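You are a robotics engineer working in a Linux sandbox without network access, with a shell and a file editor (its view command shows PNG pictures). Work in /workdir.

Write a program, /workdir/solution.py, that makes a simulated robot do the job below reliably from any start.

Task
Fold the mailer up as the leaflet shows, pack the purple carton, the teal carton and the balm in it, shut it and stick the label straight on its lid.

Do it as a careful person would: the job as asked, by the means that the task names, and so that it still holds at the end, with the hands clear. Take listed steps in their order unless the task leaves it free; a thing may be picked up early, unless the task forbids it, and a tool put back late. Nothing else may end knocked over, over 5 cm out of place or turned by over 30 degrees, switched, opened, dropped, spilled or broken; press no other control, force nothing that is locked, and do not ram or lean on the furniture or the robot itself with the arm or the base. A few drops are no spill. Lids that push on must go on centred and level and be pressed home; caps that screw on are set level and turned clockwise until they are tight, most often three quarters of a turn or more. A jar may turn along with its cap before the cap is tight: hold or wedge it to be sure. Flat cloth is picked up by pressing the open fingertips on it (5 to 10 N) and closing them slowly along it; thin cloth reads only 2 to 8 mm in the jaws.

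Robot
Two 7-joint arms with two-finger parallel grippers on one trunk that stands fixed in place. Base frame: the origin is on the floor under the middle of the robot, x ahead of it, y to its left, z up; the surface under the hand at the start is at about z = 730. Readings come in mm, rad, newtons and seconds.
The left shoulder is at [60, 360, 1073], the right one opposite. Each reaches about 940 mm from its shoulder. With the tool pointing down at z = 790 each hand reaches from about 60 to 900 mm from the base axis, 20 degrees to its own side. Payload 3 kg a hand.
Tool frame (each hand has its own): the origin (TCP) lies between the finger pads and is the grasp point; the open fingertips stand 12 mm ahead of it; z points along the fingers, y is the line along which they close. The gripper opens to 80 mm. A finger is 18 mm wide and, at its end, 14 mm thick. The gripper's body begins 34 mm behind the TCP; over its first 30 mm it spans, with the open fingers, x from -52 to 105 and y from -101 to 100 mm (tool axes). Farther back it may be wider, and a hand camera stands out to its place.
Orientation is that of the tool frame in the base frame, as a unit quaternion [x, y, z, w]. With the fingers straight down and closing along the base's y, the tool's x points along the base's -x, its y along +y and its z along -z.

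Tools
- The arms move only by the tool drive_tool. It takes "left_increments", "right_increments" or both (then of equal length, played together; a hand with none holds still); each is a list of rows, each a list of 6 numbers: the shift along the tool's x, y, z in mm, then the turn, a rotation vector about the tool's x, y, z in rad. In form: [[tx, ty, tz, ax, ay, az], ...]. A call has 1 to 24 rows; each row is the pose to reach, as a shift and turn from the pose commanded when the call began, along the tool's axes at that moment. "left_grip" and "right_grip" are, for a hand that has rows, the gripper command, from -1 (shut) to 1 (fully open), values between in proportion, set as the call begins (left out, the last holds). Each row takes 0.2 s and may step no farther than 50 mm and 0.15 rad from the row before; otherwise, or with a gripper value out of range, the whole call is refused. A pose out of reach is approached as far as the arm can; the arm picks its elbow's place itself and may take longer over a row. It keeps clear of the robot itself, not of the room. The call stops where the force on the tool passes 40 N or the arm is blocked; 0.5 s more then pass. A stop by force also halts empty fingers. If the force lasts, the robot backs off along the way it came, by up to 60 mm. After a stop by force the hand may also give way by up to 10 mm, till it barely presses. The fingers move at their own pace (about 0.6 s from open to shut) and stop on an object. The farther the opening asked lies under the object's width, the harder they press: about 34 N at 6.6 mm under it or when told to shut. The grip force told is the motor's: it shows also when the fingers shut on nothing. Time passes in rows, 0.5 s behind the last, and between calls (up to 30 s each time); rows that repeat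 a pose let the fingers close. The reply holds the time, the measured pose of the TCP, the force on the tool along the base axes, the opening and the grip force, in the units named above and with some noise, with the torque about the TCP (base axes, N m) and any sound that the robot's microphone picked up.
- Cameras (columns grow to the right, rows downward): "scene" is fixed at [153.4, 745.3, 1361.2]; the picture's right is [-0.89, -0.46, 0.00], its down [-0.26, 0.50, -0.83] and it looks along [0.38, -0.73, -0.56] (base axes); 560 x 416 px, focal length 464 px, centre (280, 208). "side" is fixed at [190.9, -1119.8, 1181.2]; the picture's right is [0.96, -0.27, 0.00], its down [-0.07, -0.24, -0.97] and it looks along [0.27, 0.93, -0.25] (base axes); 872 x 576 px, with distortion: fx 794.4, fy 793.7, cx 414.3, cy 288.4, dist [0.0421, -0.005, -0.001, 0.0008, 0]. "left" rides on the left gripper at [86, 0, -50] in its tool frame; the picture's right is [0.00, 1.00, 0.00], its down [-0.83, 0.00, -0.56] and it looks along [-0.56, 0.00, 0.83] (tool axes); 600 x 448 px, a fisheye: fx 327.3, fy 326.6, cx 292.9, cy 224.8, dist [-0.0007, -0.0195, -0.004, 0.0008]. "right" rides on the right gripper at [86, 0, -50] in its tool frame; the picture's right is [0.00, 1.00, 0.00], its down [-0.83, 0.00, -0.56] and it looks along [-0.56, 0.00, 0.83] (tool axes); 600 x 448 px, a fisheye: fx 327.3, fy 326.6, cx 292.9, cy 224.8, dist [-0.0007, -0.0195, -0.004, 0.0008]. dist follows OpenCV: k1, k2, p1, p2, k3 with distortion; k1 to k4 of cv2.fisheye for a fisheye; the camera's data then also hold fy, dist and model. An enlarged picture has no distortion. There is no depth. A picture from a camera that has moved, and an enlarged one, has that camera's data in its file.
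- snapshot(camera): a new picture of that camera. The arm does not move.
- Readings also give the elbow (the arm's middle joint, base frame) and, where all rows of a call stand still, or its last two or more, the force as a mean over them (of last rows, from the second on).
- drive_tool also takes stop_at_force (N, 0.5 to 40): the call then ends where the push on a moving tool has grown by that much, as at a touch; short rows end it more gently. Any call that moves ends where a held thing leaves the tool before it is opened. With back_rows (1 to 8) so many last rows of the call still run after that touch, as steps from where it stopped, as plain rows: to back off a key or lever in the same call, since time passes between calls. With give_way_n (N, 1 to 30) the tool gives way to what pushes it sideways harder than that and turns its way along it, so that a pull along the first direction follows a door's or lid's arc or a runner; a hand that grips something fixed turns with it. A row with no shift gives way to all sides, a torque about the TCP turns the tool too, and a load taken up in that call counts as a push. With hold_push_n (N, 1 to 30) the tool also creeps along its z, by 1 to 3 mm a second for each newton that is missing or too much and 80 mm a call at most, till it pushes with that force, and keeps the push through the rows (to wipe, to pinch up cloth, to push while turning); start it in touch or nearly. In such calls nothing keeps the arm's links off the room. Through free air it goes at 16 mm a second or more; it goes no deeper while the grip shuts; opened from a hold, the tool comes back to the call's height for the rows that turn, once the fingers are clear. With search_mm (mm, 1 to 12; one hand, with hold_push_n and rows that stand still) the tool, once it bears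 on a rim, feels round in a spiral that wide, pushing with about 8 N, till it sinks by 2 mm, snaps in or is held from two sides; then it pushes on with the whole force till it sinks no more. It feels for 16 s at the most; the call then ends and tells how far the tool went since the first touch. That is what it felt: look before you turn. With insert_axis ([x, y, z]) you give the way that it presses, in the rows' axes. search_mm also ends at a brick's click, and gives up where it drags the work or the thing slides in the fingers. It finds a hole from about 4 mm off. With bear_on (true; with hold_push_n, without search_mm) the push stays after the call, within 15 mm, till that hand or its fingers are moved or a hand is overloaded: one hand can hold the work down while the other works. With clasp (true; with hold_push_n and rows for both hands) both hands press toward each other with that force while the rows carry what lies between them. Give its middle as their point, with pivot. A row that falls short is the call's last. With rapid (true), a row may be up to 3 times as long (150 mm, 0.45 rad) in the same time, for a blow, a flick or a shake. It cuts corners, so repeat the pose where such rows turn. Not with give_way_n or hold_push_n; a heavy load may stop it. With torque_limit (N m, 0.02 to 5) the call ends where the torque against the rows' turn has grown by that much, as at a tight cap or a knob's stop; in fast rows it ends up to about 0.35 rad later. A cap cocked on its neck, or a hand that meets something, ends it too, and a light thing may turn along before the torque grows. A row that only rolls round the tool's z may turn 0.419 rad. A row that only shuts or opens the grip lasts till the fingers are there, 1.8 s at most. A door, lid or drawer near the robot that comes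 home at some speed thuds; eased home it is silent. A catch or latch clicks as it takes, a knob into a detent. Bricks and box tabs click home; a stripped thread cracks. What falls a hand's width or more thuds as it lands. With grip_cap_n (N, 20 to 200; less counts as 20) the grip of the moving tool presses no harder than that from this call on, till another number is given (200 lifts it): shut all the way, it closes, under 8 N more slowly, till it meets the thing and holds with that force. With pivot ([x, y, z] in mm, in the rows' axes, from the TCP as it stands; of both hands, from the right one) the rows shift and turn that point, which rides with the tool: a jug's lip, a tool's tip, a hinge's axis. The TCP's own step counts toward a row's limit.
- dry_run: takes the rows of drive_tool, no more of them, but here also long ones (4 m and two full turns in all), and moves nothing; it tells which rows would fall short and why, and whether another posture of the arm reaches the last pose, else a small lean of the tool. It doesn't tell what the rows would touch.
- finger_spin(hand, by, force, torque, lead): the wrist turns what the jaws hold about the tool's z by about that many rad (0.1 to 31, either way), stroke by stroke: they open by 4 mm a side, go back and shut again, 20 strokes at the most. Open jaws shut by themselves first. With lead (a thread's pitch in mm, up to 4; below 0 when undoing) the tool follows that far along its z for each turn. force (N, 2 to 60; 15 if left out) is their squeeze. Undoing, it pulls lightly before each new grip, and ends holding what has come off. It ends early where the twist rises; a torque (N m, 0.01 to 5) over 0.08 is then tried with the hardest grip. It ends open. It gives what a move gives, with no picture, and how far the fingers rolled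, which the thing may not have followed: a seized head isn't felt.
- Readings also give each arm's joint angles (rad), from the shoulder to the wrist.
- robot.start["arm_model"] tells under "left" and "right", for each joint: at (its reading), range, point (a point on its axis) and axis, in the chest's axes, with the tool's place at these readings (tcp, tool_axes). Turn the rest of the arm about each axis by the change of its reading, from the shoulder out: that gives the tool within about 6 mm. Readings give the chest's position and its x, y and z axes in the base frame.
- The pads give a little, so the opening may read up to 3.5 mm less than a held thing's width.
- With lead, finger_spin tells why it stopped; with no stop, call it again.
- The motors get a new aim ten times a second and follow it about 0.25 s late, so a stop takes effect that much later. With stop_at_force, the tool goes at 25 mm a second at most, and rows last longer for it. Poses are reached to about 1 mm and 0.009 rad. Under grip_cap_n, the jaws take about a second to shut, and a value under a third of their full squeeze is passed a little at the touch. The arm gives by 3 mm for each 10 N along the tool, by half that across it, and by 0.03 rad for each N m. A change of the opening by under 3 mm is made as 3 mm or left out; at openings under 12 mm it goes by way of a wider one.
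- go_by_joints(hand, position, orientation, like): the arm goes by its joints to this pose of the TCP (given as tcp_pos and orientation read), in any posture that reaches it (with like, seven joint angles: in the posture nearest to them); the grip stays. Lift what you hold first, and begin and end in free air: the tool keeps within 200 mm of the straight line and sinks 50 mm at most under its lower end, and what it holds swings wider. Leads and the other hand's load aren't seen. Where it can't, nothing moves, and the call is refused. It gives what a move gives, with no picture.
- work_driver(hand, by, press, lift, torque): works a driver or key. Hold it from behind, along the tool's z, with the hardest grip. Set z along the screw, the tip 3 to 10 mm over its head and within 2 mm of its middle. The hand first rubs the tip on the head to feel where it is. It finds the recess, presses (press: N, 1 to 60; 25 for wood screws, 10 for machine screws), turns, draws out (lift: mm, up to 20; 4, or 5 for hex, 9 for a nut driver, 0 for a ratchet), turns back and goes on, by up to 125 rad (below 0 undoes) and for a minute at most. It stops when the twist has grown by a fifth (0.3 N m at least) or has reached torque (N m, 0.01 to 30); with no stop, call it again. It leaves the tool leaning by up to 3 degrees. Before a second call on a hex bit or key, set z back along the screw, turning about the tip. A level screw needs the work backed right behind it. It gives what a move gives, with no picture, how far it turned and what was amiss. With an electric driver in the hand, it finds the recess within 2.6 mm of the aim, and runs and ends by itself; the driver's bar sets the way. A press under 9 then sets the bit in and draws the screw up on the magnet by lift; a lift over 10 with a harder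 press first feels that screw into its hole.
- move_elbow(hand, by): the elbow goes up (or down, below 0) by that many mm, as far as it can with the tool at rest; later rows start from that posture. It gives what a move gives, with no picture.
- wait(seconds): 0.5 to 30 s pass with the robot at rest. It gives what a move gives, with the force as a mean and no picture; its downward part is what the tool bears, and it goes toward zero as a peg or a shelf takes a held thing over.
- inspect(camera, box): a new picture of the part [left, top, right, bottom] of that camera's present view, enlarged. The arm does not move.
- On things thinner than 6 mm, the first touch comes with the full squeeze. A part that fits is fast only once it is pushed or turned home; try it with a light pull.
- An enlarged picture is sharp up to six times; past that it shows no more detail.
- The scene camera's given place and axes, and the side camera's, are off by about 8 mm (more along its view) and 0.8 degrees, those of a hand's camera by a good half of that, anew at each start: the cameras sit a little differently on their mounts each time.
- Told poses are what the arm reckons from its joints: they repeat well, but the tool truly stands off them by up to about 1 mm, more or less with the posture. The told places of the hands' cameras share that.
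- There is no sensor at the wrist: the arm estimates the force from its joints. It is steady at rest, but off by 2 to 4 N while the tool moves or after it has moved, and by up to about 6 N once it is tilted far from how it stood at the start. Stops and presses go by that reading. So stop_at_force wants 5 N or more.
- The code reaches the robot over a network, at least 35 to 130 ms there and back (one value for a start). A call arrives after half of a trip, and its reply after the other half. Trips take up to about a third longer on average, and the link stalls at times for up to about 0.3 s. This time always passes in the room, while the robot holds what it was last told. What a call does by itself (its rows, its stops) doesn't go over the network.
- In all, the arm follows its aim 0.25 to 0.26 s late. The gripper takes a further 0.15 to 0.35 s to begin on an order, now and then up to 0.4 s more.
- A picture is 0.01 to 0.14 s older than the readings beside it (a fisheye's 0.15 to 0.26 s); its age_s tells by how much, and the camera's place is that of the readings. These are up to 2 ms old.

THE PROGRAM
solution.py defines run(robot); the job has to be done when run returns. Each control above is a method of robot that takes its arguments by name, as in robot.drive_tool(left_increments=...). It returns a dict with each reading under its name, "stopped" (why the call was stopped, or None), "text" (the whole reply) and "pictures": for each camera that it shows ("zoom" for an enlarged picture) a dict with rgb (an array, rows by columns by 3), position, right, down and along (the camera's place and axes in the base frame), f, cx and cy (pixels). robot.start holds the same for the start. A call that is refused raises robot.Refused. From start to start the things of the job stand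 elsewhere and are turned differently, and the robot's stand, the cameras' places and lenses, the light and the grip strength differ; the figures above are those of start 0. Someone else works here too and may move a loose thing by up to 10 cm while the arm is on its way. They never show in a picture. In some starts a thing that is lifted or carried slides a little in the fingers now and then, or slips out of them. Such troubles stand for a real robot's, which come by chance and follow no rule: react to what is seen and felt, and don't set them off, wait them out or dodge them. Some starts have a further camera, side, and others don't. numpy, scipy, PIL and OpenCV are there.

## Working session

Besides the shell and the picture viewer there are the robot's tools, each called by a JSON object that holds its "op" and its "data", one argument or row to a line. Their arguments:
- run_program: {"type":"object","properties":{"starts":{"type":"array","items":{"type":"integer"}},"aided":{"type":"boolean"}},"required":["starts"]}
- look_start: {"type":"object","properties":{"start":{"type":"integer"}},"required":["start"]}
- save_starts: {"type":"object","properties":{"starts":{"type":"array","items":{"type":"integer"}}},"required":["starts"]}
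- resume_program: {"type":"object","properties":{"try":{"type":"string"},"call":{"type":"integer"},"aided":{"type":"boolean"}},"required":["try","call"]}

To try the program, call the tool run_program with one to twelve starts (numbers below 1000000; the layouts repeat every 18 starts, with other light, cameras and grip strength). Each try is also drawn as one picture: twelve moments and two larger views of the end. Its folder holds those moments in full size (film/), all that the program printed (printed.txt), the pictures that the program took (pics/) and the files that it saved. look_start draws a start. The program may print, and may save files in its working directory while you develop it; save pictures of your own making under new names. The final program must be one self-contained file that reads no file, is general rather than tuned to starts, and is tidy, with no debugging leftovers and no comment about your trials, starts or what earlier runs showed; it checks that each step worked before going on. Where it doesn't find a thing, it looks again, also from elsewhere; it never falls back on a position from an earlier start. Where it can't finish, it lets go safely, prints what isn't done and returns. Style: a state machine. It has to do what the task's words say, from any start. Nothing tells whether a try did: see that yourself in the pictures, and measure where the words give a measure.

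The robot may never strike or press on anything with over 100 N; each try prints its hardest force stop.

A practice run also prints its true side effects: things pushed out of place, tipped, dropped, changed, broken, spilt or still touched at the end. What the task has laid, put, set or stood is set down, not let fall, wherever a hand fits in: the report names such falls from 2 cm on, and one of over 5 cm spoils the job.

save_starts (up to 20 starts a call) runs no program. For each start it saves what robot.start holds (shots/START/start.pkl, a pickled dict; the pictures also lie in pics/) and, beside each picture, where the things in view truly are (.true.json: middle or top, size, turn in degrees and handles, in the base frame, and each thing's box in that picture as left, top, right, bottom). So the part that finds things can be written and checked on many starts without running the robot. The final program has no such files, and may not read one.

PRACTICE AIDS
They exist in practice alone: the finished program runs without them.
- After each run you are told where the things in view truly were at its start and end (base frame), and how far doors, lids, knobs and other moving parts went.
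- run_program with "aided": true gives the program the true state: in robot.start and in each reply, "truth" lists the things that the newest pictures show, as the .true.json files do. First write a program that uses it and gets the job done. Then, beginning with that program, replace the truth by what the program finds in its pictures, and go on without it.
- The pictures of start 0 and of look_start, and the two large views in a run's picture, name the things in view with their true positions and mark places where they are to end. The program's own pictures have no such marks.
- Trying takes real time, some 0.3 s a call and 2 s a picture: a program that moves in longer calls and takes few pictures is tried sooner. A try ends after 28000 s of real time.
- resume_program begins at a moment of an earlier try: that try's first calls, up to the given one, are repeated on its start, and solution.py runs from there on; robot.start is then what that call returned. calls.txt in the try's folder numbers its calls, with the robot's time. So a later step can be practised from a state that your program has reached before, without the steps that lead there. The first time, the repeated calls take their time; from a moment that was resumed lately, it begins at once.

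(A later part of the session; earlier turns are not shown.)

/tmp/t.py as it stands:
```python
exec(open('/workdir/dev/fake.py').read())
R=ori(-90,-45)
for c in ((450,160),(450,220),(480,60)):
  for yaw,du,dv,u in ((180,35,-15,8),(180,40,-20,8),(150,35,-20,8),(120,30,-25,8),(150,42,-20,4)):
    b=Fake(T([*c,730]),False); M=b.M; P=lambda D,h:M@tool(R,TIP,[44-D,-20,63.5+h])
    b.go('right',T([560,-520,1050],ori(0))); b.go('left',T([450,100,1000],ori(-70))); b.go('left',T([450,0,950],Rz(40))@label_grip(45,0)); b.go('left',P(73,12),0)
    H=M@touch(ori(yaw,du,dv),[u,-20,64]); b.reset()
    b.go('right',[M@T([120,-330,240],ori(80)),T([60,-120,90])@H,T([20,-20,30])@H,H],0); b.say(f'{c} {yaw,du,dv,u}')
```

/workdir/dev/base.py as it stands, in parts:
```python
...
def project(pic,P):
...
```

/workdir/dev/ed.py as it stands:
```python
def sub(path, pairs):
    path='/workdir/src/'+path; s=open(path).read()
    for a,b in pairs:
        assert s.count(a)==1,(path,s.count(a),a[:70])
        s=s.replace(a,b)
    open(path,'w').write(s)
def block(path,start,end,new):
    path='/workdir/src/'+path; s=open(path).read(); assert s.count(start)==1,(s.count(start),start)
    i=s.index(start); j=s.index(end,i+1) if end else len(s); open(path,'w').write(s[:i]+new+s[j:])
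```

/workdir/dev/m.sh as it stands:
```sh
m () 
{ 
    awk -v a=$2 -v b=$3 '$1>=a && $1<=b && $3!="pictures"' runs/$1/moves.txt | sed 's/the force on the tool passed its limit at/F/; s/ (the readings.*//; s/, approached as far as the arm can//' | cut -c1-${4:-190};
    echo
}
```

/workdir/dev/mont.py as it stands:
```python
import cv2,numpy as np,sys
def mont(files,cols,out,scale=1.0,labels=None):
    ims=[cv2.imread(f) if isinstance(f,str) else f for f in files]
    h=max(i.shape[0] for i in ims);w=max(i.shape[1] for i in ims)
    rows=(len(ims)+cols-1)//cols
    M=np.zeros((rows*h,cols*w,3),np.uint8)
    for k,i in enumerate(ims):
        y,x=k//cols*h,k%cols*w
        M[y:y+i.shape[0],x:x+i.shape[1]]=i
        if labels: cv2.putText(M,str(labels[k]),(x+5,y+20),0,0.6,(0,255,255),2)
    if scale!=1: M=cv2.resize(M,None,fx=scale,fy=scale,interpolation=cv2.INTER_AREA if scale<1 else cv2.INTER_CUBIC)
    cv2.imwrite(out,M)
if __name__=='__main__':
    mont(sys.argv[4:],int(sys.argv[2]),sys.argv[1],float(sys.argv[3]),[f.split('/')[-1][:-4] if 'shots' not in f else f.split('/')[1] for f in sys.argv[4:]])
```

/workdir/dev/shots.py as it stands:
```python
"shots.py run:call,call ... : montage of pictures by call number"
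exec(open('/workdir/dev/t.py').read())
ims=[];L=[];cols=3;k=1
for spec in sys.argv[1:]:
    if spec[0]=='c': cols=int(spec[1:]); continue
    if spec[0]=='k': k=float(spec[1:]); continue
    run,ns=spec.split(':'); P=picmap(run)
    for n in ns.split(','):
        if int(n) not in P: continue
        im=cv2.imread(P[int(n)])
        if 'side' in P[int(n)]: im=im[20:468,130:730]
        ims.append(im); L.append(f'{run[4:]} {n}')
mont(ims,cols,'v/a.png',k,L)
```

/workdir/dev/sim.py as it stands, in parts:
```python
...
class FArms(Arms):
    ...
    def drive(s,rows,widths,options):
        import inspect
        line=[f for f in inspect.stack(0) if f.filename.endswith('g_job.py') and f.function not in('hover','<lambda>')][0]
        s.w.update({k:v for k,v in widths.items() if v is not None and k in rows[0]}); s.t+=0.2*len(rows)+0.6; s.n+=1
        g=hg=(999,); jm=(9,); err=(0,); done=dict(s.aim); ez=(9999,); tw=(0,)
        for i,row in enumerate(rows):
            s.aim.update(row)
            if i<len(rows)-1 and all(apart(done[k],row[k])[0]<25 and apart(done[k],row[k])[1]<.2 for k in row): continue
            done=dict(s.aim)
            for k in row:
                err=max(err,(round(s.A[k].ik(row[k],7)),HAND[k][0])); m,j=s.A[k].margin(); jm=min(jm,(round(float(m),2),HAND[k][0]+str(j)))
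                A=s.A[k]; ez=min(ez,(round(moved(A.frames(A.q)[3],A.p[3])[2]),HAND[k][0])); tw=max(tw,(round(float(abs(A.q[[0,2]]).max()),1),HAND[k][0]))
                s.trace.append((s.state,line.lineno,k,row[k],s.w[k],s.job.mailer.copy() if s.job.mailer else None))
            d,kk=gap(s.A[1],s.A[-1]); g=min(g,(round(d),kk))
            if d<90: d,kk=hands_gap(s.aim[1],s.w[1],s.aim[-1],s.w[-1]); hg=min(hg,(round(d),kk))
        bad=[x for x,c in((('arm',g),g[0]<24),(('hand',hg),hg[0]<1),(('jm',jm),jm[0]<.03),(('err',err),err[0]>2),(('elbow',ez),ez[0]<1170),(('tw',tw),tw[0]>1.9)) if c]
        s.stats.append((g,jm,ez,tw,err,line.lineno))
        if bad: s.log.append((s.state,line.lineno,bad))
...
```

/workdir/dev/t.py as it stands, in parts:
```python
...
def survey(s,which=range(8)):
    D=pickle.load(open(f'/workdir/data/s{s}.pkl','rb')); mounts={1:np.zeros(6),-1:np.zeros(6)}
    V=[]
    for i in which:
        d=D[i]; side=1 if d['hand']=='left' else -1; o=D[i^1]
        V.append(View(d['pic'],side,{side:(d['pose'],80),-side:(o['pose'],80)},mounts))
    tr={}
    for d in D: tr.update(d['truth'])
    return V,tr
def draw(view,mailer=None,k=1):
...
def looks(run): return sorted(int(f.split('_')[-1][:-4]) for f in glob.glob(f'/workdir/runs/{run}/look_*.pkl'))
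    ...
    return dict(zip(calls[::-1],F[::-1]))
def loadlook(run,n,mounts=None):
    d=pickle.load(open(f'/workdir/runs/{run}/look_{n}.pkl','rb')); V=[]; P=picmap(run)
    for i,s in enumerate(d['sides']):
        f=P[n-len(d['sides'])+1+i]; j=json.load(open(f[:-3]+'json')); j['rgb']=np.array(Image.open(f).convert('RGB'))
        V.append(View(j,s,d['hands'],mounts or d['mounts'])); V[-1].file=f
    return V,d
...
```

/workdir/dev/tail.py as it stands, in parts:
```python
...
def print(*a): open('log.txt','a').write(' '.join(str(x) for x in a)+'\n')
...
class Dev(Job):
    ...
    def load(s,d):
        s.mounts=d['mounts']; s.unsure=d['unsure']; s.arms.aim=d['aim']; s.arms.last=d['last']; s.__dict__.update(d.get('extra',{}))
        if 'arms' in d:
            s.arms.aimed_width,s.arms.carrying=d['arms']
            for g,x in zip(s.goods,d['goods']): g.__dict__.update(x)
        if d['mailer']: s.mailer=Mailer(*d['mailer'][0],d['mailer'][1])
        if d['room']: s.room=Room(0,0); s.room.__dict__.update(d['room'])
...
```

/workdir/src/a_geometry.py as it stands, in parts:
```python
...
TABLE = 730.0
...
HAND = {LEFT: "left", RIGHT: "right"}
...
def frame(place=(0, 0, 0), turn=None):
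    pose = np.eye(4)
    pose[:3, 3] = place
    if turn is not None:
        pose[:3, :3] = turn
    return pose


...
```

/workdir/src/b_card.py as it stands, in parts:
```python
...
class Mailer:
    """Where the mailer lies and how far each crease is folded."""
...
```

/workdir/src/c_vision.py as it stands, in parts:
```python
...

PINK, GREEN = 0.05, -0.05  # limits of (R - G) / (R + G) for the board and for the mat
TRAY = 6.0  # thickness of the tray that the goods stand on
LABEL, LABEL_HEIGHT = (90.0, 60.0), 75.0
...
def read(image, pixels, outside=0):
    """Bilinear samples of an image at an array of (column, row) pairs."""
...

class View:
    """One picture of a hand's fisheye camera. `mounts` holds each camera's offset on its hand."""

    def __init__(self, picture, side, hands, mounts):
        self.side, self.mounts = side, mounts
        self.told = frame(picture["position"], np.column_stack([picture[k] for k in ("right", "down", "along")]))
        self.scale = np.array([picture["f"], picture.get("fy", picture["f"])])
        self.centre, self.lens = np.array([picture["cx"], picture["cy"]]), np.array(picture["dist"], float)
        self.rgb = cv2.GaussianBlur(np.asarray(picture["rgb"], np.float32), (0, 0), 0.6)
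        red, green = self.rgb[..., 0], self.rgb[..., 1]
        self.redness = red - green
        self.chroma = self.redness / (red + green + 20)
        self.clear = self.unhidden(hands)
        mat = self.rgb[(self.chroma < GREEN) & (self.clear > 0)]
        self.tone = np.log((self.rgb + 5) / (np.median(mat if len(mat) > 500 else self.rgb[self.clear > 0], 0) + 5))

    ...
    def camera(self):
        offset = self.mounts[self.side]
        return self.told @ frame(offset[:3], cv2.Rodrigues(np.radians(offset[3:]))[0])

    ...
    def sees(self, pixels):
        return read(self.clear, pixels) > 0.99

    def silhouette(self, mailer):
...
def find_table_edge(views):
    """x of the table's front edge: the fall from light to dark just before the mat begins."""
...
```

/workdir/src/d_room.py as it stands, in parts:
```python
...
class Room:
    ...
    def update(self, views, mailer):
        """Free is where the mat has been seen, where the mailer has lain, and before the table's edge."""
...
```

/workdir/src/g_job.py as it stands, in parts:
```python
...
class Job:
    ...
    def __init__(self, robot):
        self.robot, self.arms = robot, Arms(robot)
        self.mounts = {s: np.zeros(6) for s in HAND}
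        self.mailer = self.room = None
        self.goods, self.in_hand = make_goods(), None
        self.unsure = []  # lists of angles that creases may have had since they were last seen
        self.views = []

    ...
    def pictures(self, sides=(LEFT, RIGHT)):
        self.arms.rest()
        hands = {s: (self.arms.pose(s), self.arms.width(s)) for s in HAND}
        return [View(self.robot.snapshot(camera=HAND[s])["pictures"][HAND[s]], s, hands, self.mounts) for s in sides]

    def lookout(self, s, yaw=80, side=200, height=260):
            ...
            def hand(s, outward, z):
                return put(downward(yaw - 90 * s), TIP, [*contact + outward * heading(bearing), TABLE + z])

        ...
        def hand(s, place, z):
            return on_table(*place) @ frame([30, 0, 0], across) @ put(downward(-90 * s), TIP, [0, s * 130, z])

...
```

View /workdir/v/a.png

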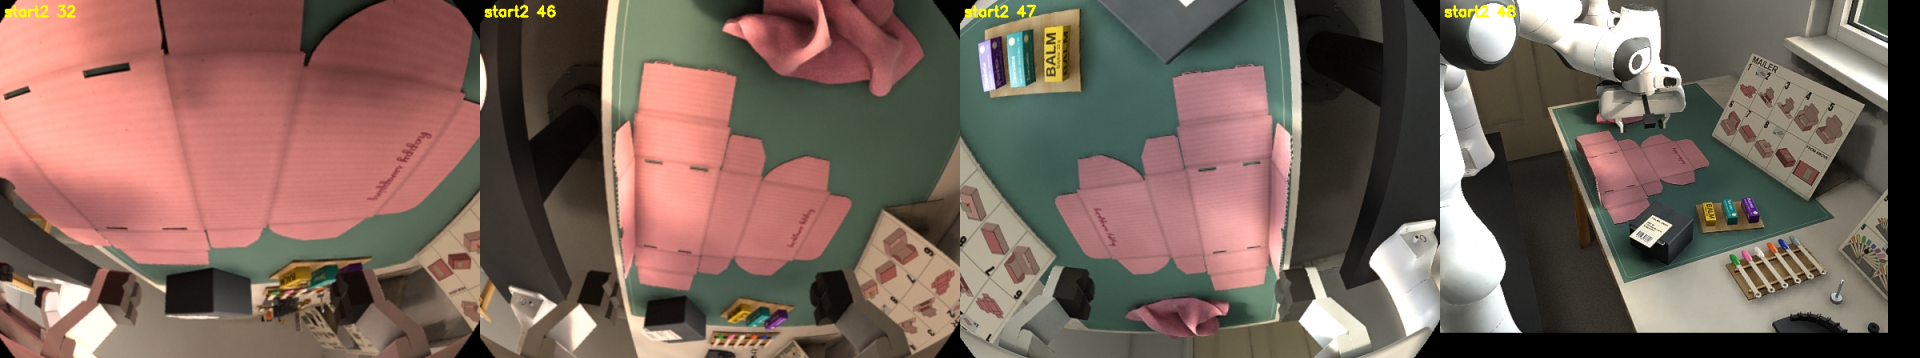

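```bash
cd /workdir && ls shots | tr '\n' ' '; ls data | tr '\n' ' '; du -sh runs; df -h . | tail -1; cat > /tmp/z.py <<'EOF'
exec(open('/workdir/dev/t.py').read())
ims=[];L=[]
for run,n in (('089_start2',47),('089_start8',48)):
    V,d=loadlook(run,n)
    for v in V:
        ims.append(draw(v)); L.append(run)
        c=np.clip(v.chroma*600+128,0,255).astype(np.uint8); im=cv2.cvtColor(c,cv2.COLOR_GRAY2BGR); im[v.chroma>PINK,0]=0; im[v.chroma<GREEN,2]=0
        ims.append(im); L.append('mat %.2f card %.2f'%(np.median(v.chroma[v.chroma<GREEN]),np.median(v.chroma[v.chroma>.1])))
mont(ims,4,'v/a.png',.8,L)
EOF
python /tmp/z.py
```

```text
0 1 10 11 12 13 14 15 16 17 2 3 4 5 6 7 8 9 fits.pkl places.pkl s0.pkl s1.pkl s10.pkl s11.pkl s12.pkl s13.pkl s14.pkl s15.pkl s16.pkl s17.pkl s2.pkl s3.pkl s4.pkl s5.pkl s6.pkl s7.pkl s8.pkl s9.pkl 1.3G	runs
/dev/vda        252G  3.0G   79G   4% /
```

View /workdir/v/a.png

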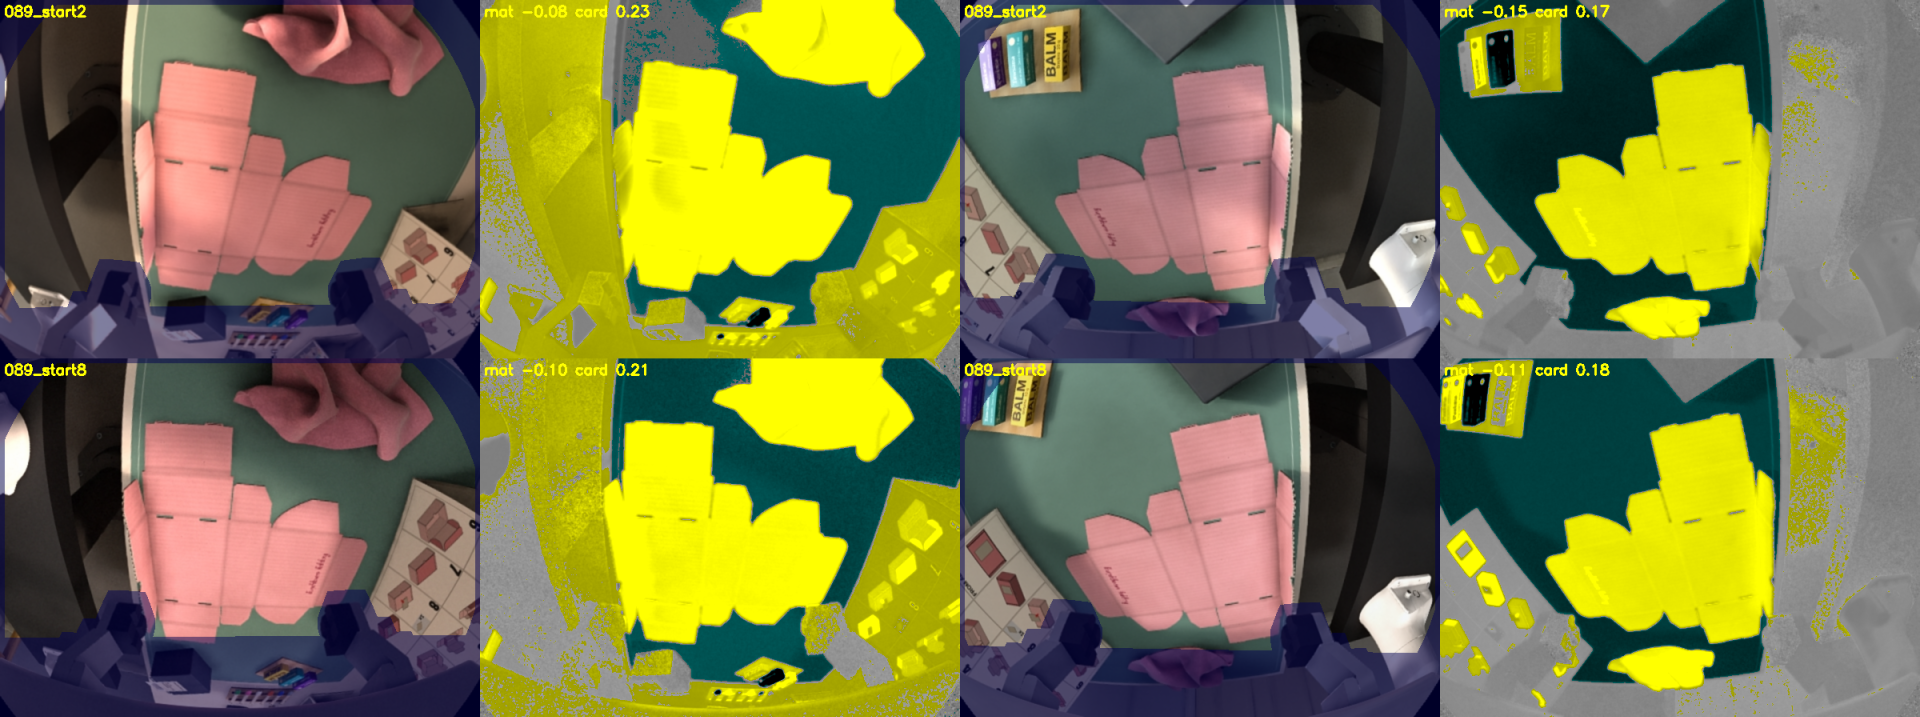

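```bash
cd /workdir && cat > /tmp/z.py <<'EOF'
exec(open('/workdir/dev/t.py').read())
np.set_printoptions(precision=0)
for s in range(18):
    V,tr=survey(s); m=Mailer(*tr['mailer']['centre'][:2],tr['mailer']['yaw']+90); edge=find_table_edge(V); o=f'{s:2d}'
    for side in (1,-1):
        R=[]
        for v in V:
            if v.side!=side: continue
            sil=cv2.erode(v.silhouette(m),np.ones((15,15)))*v.clear>0
            mat=(v.chroma<-.03)&(v.clear>0)
            def at(P):
                p=v.project(np.array(P,float)); c=read(v.chroma,p)[v.sees(p)]; return c if len(c) else [np.nan]
            R.append([*np.percentile(v.chroma[mat],[50,95]),np.median(at([(edge+7,y,TABLE) for y in range(-100,450,10)])),np.percentile(at([(edge-d,y,TABLE) for y in range(-100,450,10) for d in (20,40,60)]),85),*np.percentile(v.chroma[sil],[4,50])])
        R=np.array(R)*100
        o+=' | mat %s/%d white %d floor %d card %d/%s'%(' '.join('%d'%x for x in R[:,0]),R[:,1].max(),np.nanmedian(R[:,2]),np.nanmedian(R[:,3]),R[:,4].min(),' '.join('%d'%x for x in R[:,5]))
    print(o)
EOF
python /tmp/z.py 2>&1 | grep -v Warn
```

```text
 0 | mat -14 -14 -14 -14/-3 white -1 floor 0 card 7/12 11 11 11 | mat -10 -11 -10 -10/-6 white 2 floor 4 card 13/17 18 18 17
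 1 | mat -14 -14 -14 -14/-10 white 0 floor 3 card 15/16 16 17 17 | mat -15 -15 -15 -15/-3 white 0 floor 1 card 14/15 15 15 15
 2 | mat -7 -7 -7 -7/-4 white 19 floor 13 card 16/22 22 22 23 | mat -13 -14 -13 -14/-3 white 14 floor 5 card 13/16 16 16 16
 3 | mat -16 -16 -17 -17/-3 white -2 floor -1 card 11/13 13 13 13 | mat -13 -13 -13 -14/-3 white 1 floor 2 card 14/16 16 15 17
 4 | mat -13 -13 -13 -13/-7 white 1 floor 3 card 15/16 16 17 16 | mat -11 -12 -11 -12/-8 white 3 floor 4 card 17/18 18 18 18
 5 | mat -13 -13 -13 -14/-6 white 0 floor 2 card 15/16 16 16 16 | mat -15 -15 -15 -15/-3 white -1 floor 1 card 13/14 14 15 14
 6 | mat -15 -15 -15 -15/-6 white 0 floor 1 card 15/16 16 16 16 | mat -15 -16 -16 -16/-3 white -1 floor 0 card 14/15 14 15 15
 7 | mat -15 -14 -14 -15/-7 white 0 floor 2 card 15/16 16 16 16 | mat -12 -12 -12 -12/-8 white 2 floor 3 card 16/17 17 18 17
 8 | mat -8 -9 -8 -9/-5 white 15 floor 10 card 16/20 20 20 20 | mat -10 -11 -10 -11/-8 white 16 floor 6 card 15/17 17 17 17
 9 | mat -12 -12 -12 -13/-5 white 1 floor 2 card 16/17 17 17 17 | mat -13 -13 -13 -13/-3 white 1 floor 1 card 15/16 16 16 16
10 | mat -12 -12 -12 -13/-4 white 0 floor 1 card 13/16 16 17 16 | mat -14 -15 -15 -16/-3 white -1 floor -1 card 10/13 13 12 13
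11 | mat -13 -13 -13 -14/-7 white 0 floor 1 card 15/16 16 16 16 | mat -13 -13 -14 -13/-3 white 0 floor 2 card 14/15 16 16 16
12 | mat -13 -15 -15 -15/-4 white 0 floor 2 card 11/15 16 16 15 | mat -10 -10 -11 -10/-7 white 2 floor 4 card 12/17 16 18 15
13 | mat -10 -11 -11 -11/-7 white 3 floor 6 card 19/20 20 20 20 | mat -12 -12 -12 -12/-7 white 2 floor 4 card 16/18 18 18 18
14 | mat -13 -13 -13 -13/-4 white 0 floor 2 card 15/16 16 17 16 | mat -14 -15 -15 -15/-3 white 0 floor 0 card 13/14 14 14 14
15 | mat -11 -17 -17 -17/-3 white -1 floor -2 card 13/14 14 14 14 | mat -5 -17 -17 -17/-3 white -2 floor -2 card 11/14 14 14 14
16 | mat -13 -13 -13 -13/-8 white -1 floor 2 card 16/17 17 17 17 | mat -11 -11 -11 -11/-6 white 3 floor 4 card 18/19 19 19 18
17 | mat -12 -12 -12 -12/-8 white 2 floor 4 card 18/19 19 19 19 | mat -11 -12 -11 -12/-7 white 2 floor 4 card 17/18 18 18 19
```

```bash
cd /workdir && . dev/m.sh; m 089_start5 410 424; grep grasp runs/089_start5/moves.txt | cut -c1-110 | sed -n 1,12p; python dev/shots.py 089_start5:412,413,414,415,416,417,418,383,384,385,386,387,388,389 c4 k.8
```

```text
411 674 find_good 515  R[182 -311 278] F[0 0 0] w80.0
414 680 pick 538  R[151 -303 122] F[0 0 0] w42.1
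419 682 release 41  R[151 -303 122] F[0 0 0] w49.9
420 684 release 45  R[151 -303 188] F[1 -1 -2] w49.9
421 686 withdraw 97  L[41 200 260] F[0 2 2] w80.0 R[40 -200 260] F[0 0 0] w80.0
422 687 withdraw 100  L[41 201 260] F[0 2 2] w80.0 q[0.08, -0.23, 0.02, 2.52, 0.0, 0.85, -1.3]

   grasp purple carton 0.48 763.0 [-0.1 0.9 0.0] [555.0, -172.0, 749.0]
   grasp purple carton 0.17 763.0 [-4.1 -7.9 0.0] [555.0, -172.0, 749.0]
   grasp purple carton 0.18 763.0 [-4.1 -8.9 0.0] [555.0, -172.0, 749.0]
   grasp purple carton 0.47 763.0 [0.1 1.1 0.0] [548.0, -183.0, 749.0]
   grasp purple carton 0.18 763.0 [-2.2 -1.8 0.0] [548.0, -183.0, 749.0]
   grasp teal carton 0.35 763.0 [-0.3 1.0 0.0] [609.0, -189.0, 749.0]
   grasp teal carton 0.36 763.0 [-0.3 1.0 0.0] [609.0, -189.0, 749.0]
   grasp teal carton 0.36 763.0 [-0.3 1.0 0.0] [609.0, -189.0, 749.0]
   grasp teal carton 0.37 763.0 [-0.3 1.0 0.0] [609.0, -189.0, 749.0]
   grasp teal carton 0.38 763.0 [-0.3 1.0 0.0] [609.0, -189.0, 749.0]
   grasp teal carton 0.38 763.0 [-0.3 1.0 0.0] [609.0, -189.0, 749.0]
```

View /workdir/v/a.png

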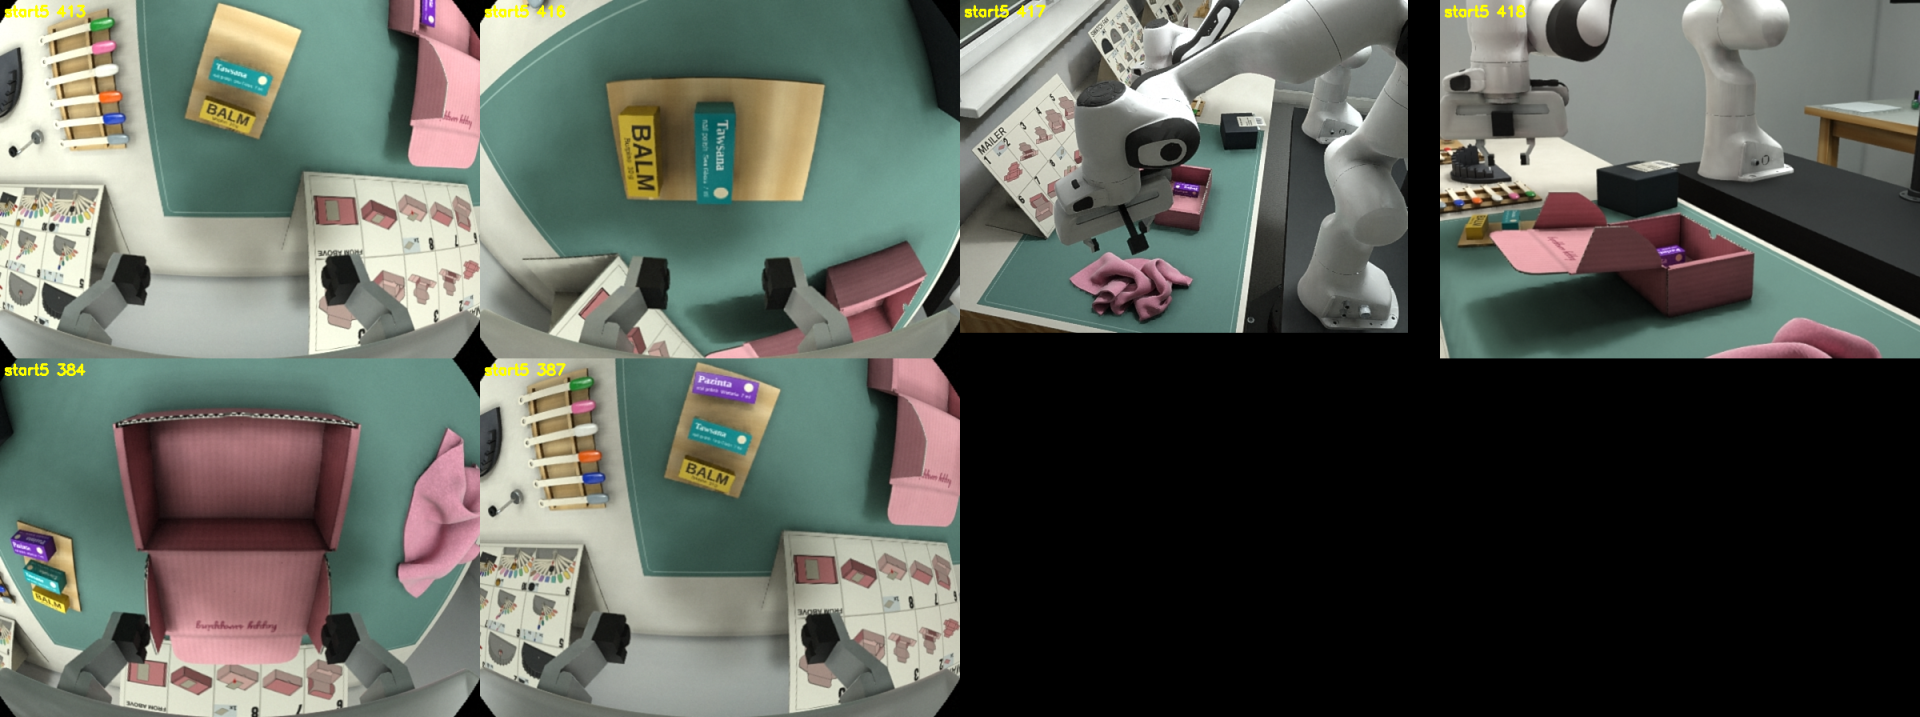

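{"op": "save_starts", "data": {
  "starts": [100,101,102,103,104,105,106,107,108,109,110,111,112,113,114,115,116,117,118,119]
}}

```text
shots/100: start.pkl, pics/000_scene.true.json, pics/000_right.true.json, pics/000_left.true.json, pics/000_side.true.json
shots/101: start.pkl, pics/000_scene.true.json, pics/000_right.true.json, pics/000_left.true.json, pics/000_side.true.json
shots/102: start.pkl, pics/000_scene.true.json, pics/000_right.true.json, pics/000_left.true.json, pics/000_side.true.json
shots/103: start.pkl, pics/000_scene.true.json, pics/000_right.true.json, pics/000_left.true.json, pics/000_side.true.json
shots/104: start.pkl, pics/000_scene.true.json, pics/000_right.true.json, pics/000_left.true.json, pics/000_side.true.json
shots/105: start.pkl, pics/000_scene.true.json, pics/000_right.true.json, pics/000_left.true.json, pics/000_side.true.json
shots/106: start.pkl, pics/000_scene.true.json, pics/000_right.true.json, pics/000_left.true.json, pics/000_side.true.json
shots/107: start.pkl, pics/000_scene.true.json, pics/000_right.true.json, pics/000_left.true.json, pics/000_side.true.json
shots/108: start.pkl, pics/000_scene.true.json, pics/000_right.true.json, pics/000_left.true.json, pics/000_side.true.json
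shots/109: start.pkl, pics/000_scene.true.json, pics/000_right.true.json, pics/000_left.true.json, pics/000_side.true.json
shots/110: start.pkl, pics/000_scene.true.json, pics/000_right.true.json, pics/000_left.true.json, pics/000_side.true.json
shots/111: start.pkl, pics/000_scene.true.json, pics/000_right.true.json, pics/000_left.true.json, pics/000_side.true.json
shots/112: start.pkl, pics/000_scene.true.json, pics/000_right.true.json, pics/000_left.true.json, pics/000_side.true.json
shots/113: start.pkl, pics/000_scene.true.json, pics/000_right.true.json, pics/000_left.true.json, pics/000_side.true.json
shots/114: start.pkl, pics/000_scene.true.json, pics/000_right.true.json, pics/000_left.true.json, pics/000_side.true.json
shots/115: start.pkl, pics/000_scene.true.json, pics/000_right.true.json, pics/000_left.true.json, pics/000_side.true.json
shots/116: start.pkl, pics/000_scene.true.json, pics/000_right.true.json, pics/000_left.true.json, pics/000_side.true.json
shots/117: start.pkl, pics/000_scene.true.json, pics/000_right.true.json, pics/000_left.true.json, pics/000_side.true.json
shots/118: start.pkl, pics/000_scene.true.json, pics/000_right.true.json, pics/000_left.true.json, pics/000_side.true.json
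shots/119: start.pkl, pics/000_scene.true.json, pics/000_right.true.json, pics/000_left.true.json, pics/000_side.true.json
```

{"op": "save_starts", "data": {
  "starts": [120,121,122,123,124,125,126,127,128,129,130,131,132,133,134,135,136,137,138,139]
}}

```text
shots/120: start.pkl, pics/000_scene.true.json, pics/000_right.true.json, pics/000_left.true.json, pics/000_side.true.json
shots/121: start.pkl, pics/000_scene.true.json, pics/000_right.true.json, pics/000_left.true.json, pics/000_side.true.json
shots/122: start.pkl, pics/000_scene.true.json, pics/000_right.true.json, pics/000_left.true.json, pics/000_side.true.json
shots/123: start.pkl, pics/000_scene.true.json, pics/000_right.true.json, pics/000_left.true.json, pics/000_side.true.json
shots/124: start.pkl, pics/000_scene.true.json, pics/000_right.true.json, pics/000_left.true.json, pics/000_side.true.json
shots/125: start.pkl, pics/000_scene.true.json, pics/000_right.true.json, pics/000_left.true.json, pics/000_side.true.json
shots/126: start.pkl, pics/000_scene.true.json, pics/000_right.true.json, pics/000_left.true.json, pics/000_side.true.json
shots/127: start.pkl, pics/000_scene.true.json, pics/000_right.true.json, pics/000_left.true.json, pics/000_side.true.json
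shots/128: start.pkl, pics/000_scene.true.json, pics/000_right.true.json, pics/000_left.true.json, pics/000_side.true.json
shots/129: start.pkl, pics/000_scene.true.json, pics/000_right.true.json, pics/000_left.true.json, pics/000_side.true.json
shots/130: start.pkl, pics/000_scene.true.json, pics/000_right.true.json, pics/000_left.true.json, pics/000_side.true.json
shots/131: start.pkl, pics/000_scene.true.json, pics/000_right.true.json, pics/000_left.true.json, pics/000_side.true.json
shots/132: start.pkl, pics/000_scene.true.json, pics/000_right.true.json, pics/000_left.true.json, pics/000_side.true.json
shots/133: start.pkl, pics/000_scene.true.json, pics/000_right.true.json, pics/000_left.true.json, pics/000_side.true.json
shots/134: start.pkl, pics/000_scene.true.json, pics/000_right.true.json, pics/000_left.true.json, pics/000_side.true.json
shots/135: start.pkl, pics/000_scene.true.json, pics/000_right.true.json, pics/000_left.true.json, pics/000_side.true.json
shots/136: start.pkl, pics/000_scene.true.json, pics/000_right.true.json, pics/000_left.true.json, pics/000_side.true.json
shots/137: start.pkl, pics/000_scene.true.json, pics/000_right.true.json, pics/000_left.true.json, pics/000_side.true.json
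shots/138: start.pkl, pics/000_scene.true.json, pics/000_right.true.json, pics/000_left.true.json, pics/000_side.true.json
shots/139: start.pkl, pics/000_scene.true.json, pics/000_right.true.json, pics/000_left.true.json, pics/000_side.true.json
```

{"op": "save_starts", "data": {
  "starts": [140,141,142,143,144,145,146,147,148,149,150,151,152,153,154,155,156,157,158,159]
}}

```text
shots/140: start.pkl, pics/000_scene.true.json, pics/000_right.true.json, pics/000_left.true.json, pics/000_side.true.json
shots/141: start.pkl, pics/000_scene.true.json, pics/000_right.true.json, pics/000_left.true.json, pics/000_side.true.json
shots/142: start.pkl, pics/000_scene.true.json, pics/000_right.true.json, pics/000_left.true.json, pics/000_side.true.json
shots/143: start.pkl, pics/000_scene.true.json, pics/000_right.true.json, pics/000_left.true.json, pics/000_side.true.json
shots/144: start.pkl, pics/000_scene.true.json, pics/000_right.true.json, pics/000_left.true.json, pics/000_side.true.json
shots/145: start.pkl, pics/000_scene.true.json, pics/000_right.true.json, pics/000_left.true.json, pics/000_side.true.json
shots/146: start.pkl, pics/000_scene.true.json, pics/000_right.true.json, pics/000_left.true.json, pics/000_side.true.json
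shots/147: start.pkl, pics/000_scene.true.json, pics/000_right.true.json, pics/000_left.true.json, pics/000_side.true.json
shots/148: start.pkl, pics/000_scene.true.json, pics/000_right.true.json, pics/000_left.true.json, pics/000_side.true.json
shots/149: start.pkl, pics/000_scene.true.json, pics/000_right.true.json, pics/000_left.true.json, pics/000_side.true.json
shots/150: start.pkl, pics/000_scene.true.json, pics/000_right.true.json, pics/000_left.true.json, pics/000_side.true.json
shots/151: start.pkl, pics/000_scene.true.json, pics/000_right.true.json, pics/000_left.true.json, pics/000_side.true.json
shots/152: start.pkl, pics/000_scene.true.json, pics/000_right.true.json, pics/000_left.true.json, pics/000_side.true.json
shots/153: start.pkl, pics/000_scene.true.json, pics/000_right.true.json, pics/000_left.true.json, pics/000_side.true.json
shots/154: start.pkl, pics/000_scene.true.json, pics/000_right.true.json, pics/000_left.true.json, pics/000_side.true.json
shots/155: start.pkl, pics/000_scene.true.json, pics/000_right.true.json, pics/000_left.true.json, pics/000_side.true.json
shots/156: start.pkl, pics/000_scene.true.json, pics/000_right.true.json, pics/000_left.true.json, pics/000_side.true.json
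shots/157: start.pkl, pics/000_scene.true.json, pics/000_right.true.json, pics/000_left.true.json, pics/000_side.true.json
shots/158: start.pkl, pics/000_scene.true.json, pics/000_right.true.json, pics/000_left.true.json, pics/000_side.true.json
shots/159: start.pkl, pics/000_scene.true.json, pics/000_right.true.json, pics/000_left.true.json, pics/000_side.true.json
```

```bash
cd /workdir && cat > /tmp/z.py <<'EOF'
exec(open('/workdir/dev/t.py').read())
S=range(100,160)
mont([cv2.imread(f'shots/{s}/pics/000_right.png') for s in S],10,'v/a.png',.33,[str(s) for s in S])
EOF
python /tmp/z.py
```

```text
(no output)
```

View /workdir/v/a.png

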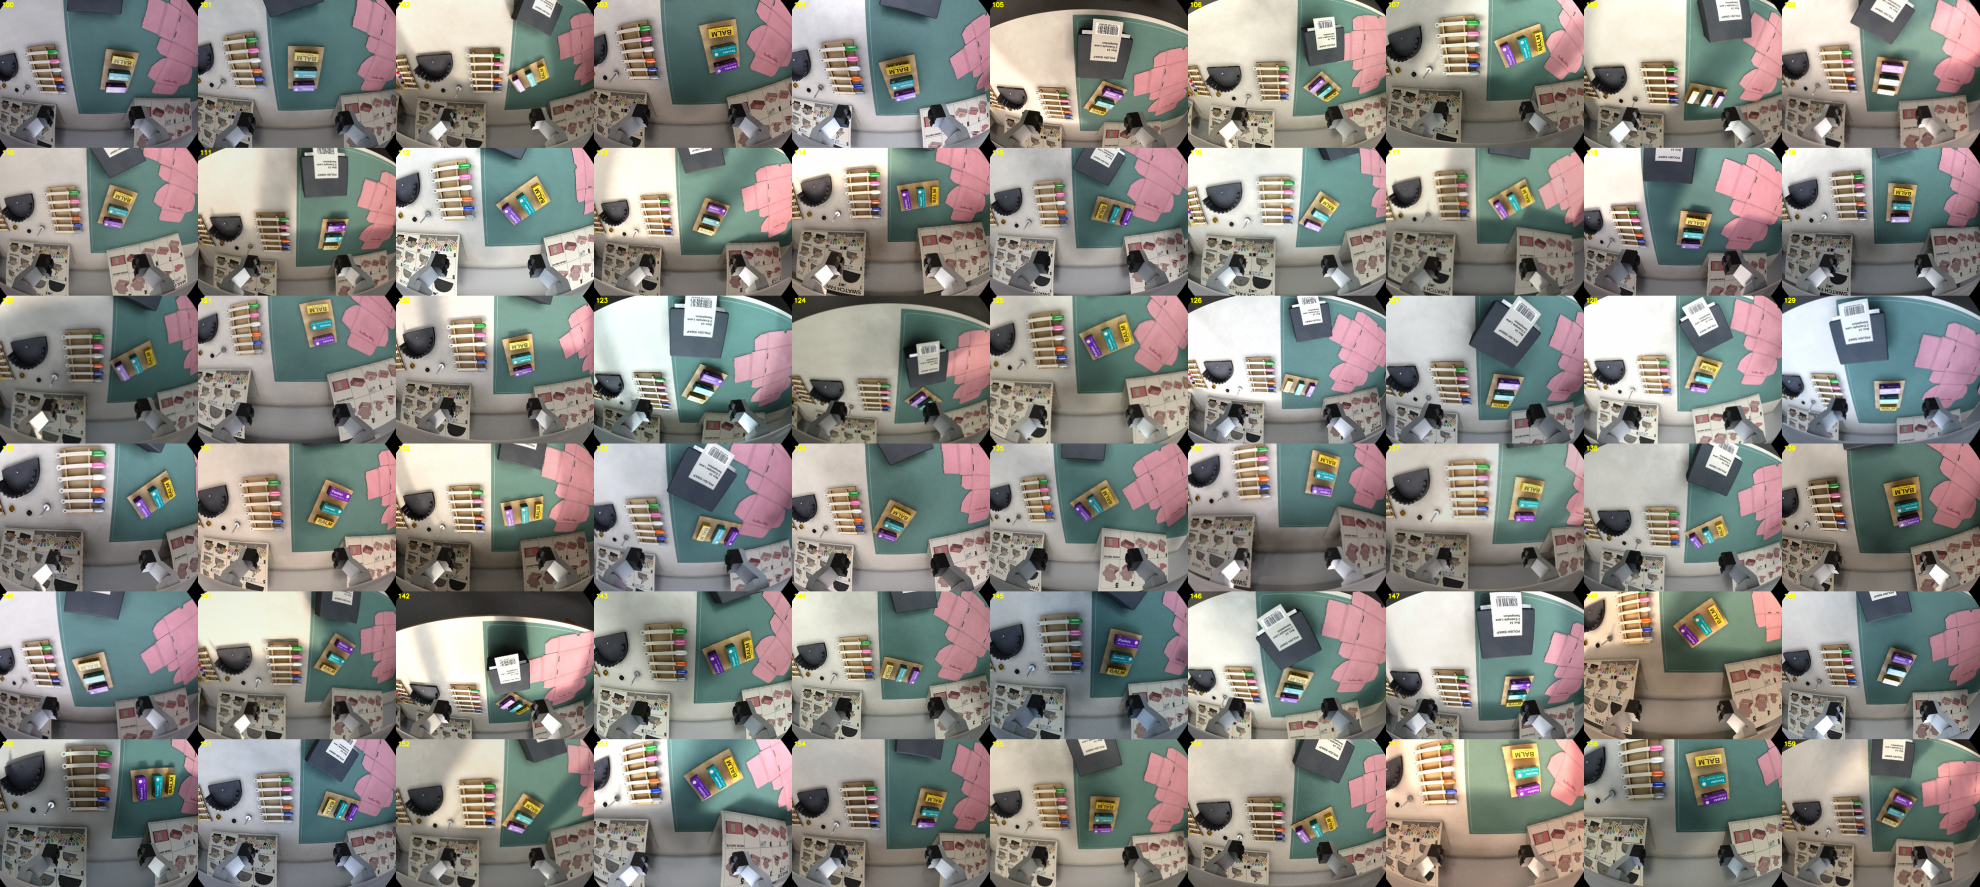

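```bash
cd /workdir && cat > /tmp/p.py <<'EOF'
exec(open('dev/ed.py').read())
sub('c_vision.py',[('''PINK, GREEN = 0.05, -0.05  # limits of (R - G) / (R + G) for the board and for the mat
''','''BOARD, MAT = 0.165, -0.135  # their chroma, (R - G) / (R + G), in white light
PINK, GREEN = 0.065, -0.05  # the limits that tell them from the rest
'''),('''class View:
    """One picture of a hand's fisheye camera. `mounts` holds each camera's offset on its hand."""

    def __init__(self, picture, side, hands, mounts):
''','''def chroma_of(rgb):
    return (rgb[..., 0] - rgb[..., 1]) / (rgb[..., 0] + rgb[..., 1] + 20)


def red_gain(rgb):
    """The factor on red that takes the colour cast out of a picture of the blank on the mat."""
    chroma, casts = chroma_of(rgb[::3, ::3]), np.arange(-0.12, 0.12, 0.004)
    board, mat = (np.exp(-((chroma.reshape(-1, 1) - casts - usual) / 0.02) ** 2).sum(0) for usual in (BOARD, MAT))
    return math.exp(-2.2 * casts[(board * mat).argmax()])


class View:
    """One picture of a hand's fisheye camera.

    `mounts` holds each camera's offset on its hand and `gains` its white balance, which its first picture sets.
    """

    def __init__(self, picture, side, hands, mounts, gains):
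'''),('''        red, green = self.rgb[..., 0], self.rgb[..., 1]
        self.redness = red - green
        self.chroma = self.redness / (red + green + 20)
''','''        if side not in gains:
            gains[side] = red_gain(self.rgb)
        self.rgb[..., 0] *= gains[side]
        self.redness, self.chroma = self.rgb[..., 0] - self.rgb[..., 1], chroma_of(self.rgb)
''')])
sub('g_job.py',[('''        self.mounts = {s: np.zeros(6) for s in HAND}
''','''        self.mounts, self.gains = {s: np.zeros(6) for s in HAND}, {}
'''),('''        return [View(self.robot.snapshot(camera=HAND[s])["pictures"][HAND[s]], s, hands, self.mounts) for s in sides]
''','''        pictures = {s: self.robot.snapshot(camera=HAND[s])["pictures"][HAND[s]] for s in sides}
        return [View(picture, s, hands, self.mounts, self.gains) for s, picture in pictures.items()]
''')])
s=open('dev/t.py').read()
s=s.replace("mounts={1:np.zeros(6),-1:np.zeros(6)}\n    V=[]","mounts={1:np.zeros(6),-1:np.zeros(6)}\n    V=[]; gains={}").replace("80)},mounts))","80)},mounts,gains))")
s=s.replace("def loadlook(run,n,mounts=None):\n","GAINS={}\ndef loadlook(run,n,mounts=None):\n    if run not in GAINS: GAINS[run]={}; loadlook(run,looks(run)[0])\n").replace("mounts or d['mounts'])","mounts or d['mounts'],GAINS[run])")
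s+='''
def startviews(s):
    D=pickle.load(open(f'/workdir/shots/{s}/start.pkl','rb')); mounts={1:np.zeros(6),-1:np.zeros(6)}; gains={}
    hands={k:(frame(D[h+'_tcp_pos'],Rotation.from_quat(D[h+'_orientation']).as_matrix()),80) for k,h in HAND.items()}; tr={}
    for f in glob.glob(f'/workdir/shots/{s}/pics/*.true.json'):
        j=json.load(open(f)); tr.update({t['name']:t for t in (j if isinstance(j,list) else j['things'])})
    return [View(D['pictures'][h],k,hands,mounts,gains) for k,h in HAND.items()],tr,gains
'''
open('dev/t.py','w').write(s)
EOF
python /tmp/p.py; head -c 300 shots/100/pics/000_right.true.json; cat > /tmp/z.py <<'EOF'
exec(open('/workdir/dev/t.py').read())
R=[];ims=[];L=[]
for s in range(100,160):
    V,tr,g=startviews(s); m=Mailer(*tr['mailer']['centre'][:2],tr['mailer']['yaw']+90)
    for v in V:
        sil=cv2.erode(v.silhouette(m),np.ones((19,19)))*v.clear>0
        if sil.sum()<3000: continue
        R.append((s,v.side,g[v.side],*np.percentile(v.chroma[sil],[3,15,50]),np.median(v.chroma[(v.chroma<GREEN)&(v.clear>0)]),(v.rgb[...,0][sil]>250*g[v.side]).mean(),v))
R.sort(key=lambda r:r[3])
for r in R[:10]+R[-2:]: print(r[:2],' '.join('%.2f'%x for x in r[2:-1]))
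A=np.array([r[2:-1] for r in R]); np.set_printoptions(precision=3); print(np.percentile(A,[0,5,50,95,100],axis=0))
for r in R[:5]+sorted(R,key=lambda r:r[2])[:3]+sorted(R,key=lambda r:-r[2])[:1]:
    v=r[-1]; ims.append(draw(v)); L+=[str(r[0]),'']
    c=np.clip(v.chroma*600+128,0,255).astype(np.uint8); im=cv2.cvtColor(c,cv2.COLOR_GRAY2BGR); im[v.chroma>PINK,0]=0; im[v.chroma<GREEN,2]=0; ims.append(im)
mont(ims,6,'v/a.png',.53,L)
EOF
python /tmp/z.py
```

```text
{"time_s": 0.0, "things": [{"name": "mailer", "centre": [491.0, 289.0, 732.0], "size": [196.0, 123.0, 3.0], "yaw": -101.0, "tilt": 0, "foot_top_z": [730.0, 733.0], "box": [493, 12, 634, 177]}, {"name": "purple carton", "centre": [719.0, -14.0, 749.0], "size": [74.0, 27.0, 27.0], "yaw": -94.0, "tilt"(106, -1) 1.00 -0.03 0.15 0.15 -0.13 0.04
(157, -1) 0.86 0.01 0.02 0.10 -0.12 0.66
(109, -1) 0.92 0.04 0.06 0.10 -0.14 0.64
(124, -1) 0.99 0.06 0.16 0.17 -0.14 0.00
(132, 1) 0.96 0.07 0.16 0.16 -0.14 0.12
(142, -1) 0.98 0.08 0.09 0.10 -0.12 0.77
(117, 1) 0.99 0.08 0.10 0.13 -0.15 0.62
(137, 1) 0.96 0.09 0.11 0.14 -0.12 0.57
(156, 1) 0.97 0.10 0.12 0.16 -0.13 0.52
(122, -1) 0.97 0.10 0.11 0.15 -0.13 0.49
(145, -1) 1.09 0.17 0.18 0.18 -0.15 0.00
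(150, -1) 1.06 0.18 0.18 0.18 -0.15 0.00
[[ 0.861 -0.03   0.024  0.096 -0.155  0.   ]
 [ 0.921  0.08   0.114  0.145 -0.151  0.   ]
 [ 1.     0.154  0.16   0.168 -0.137  0.   ]
 [ 1.064  0.164  0.17   0.177 -0.125  0.626]
 [ 1.102  0.176  0.179  0.184 -0.108  0.932]]
```

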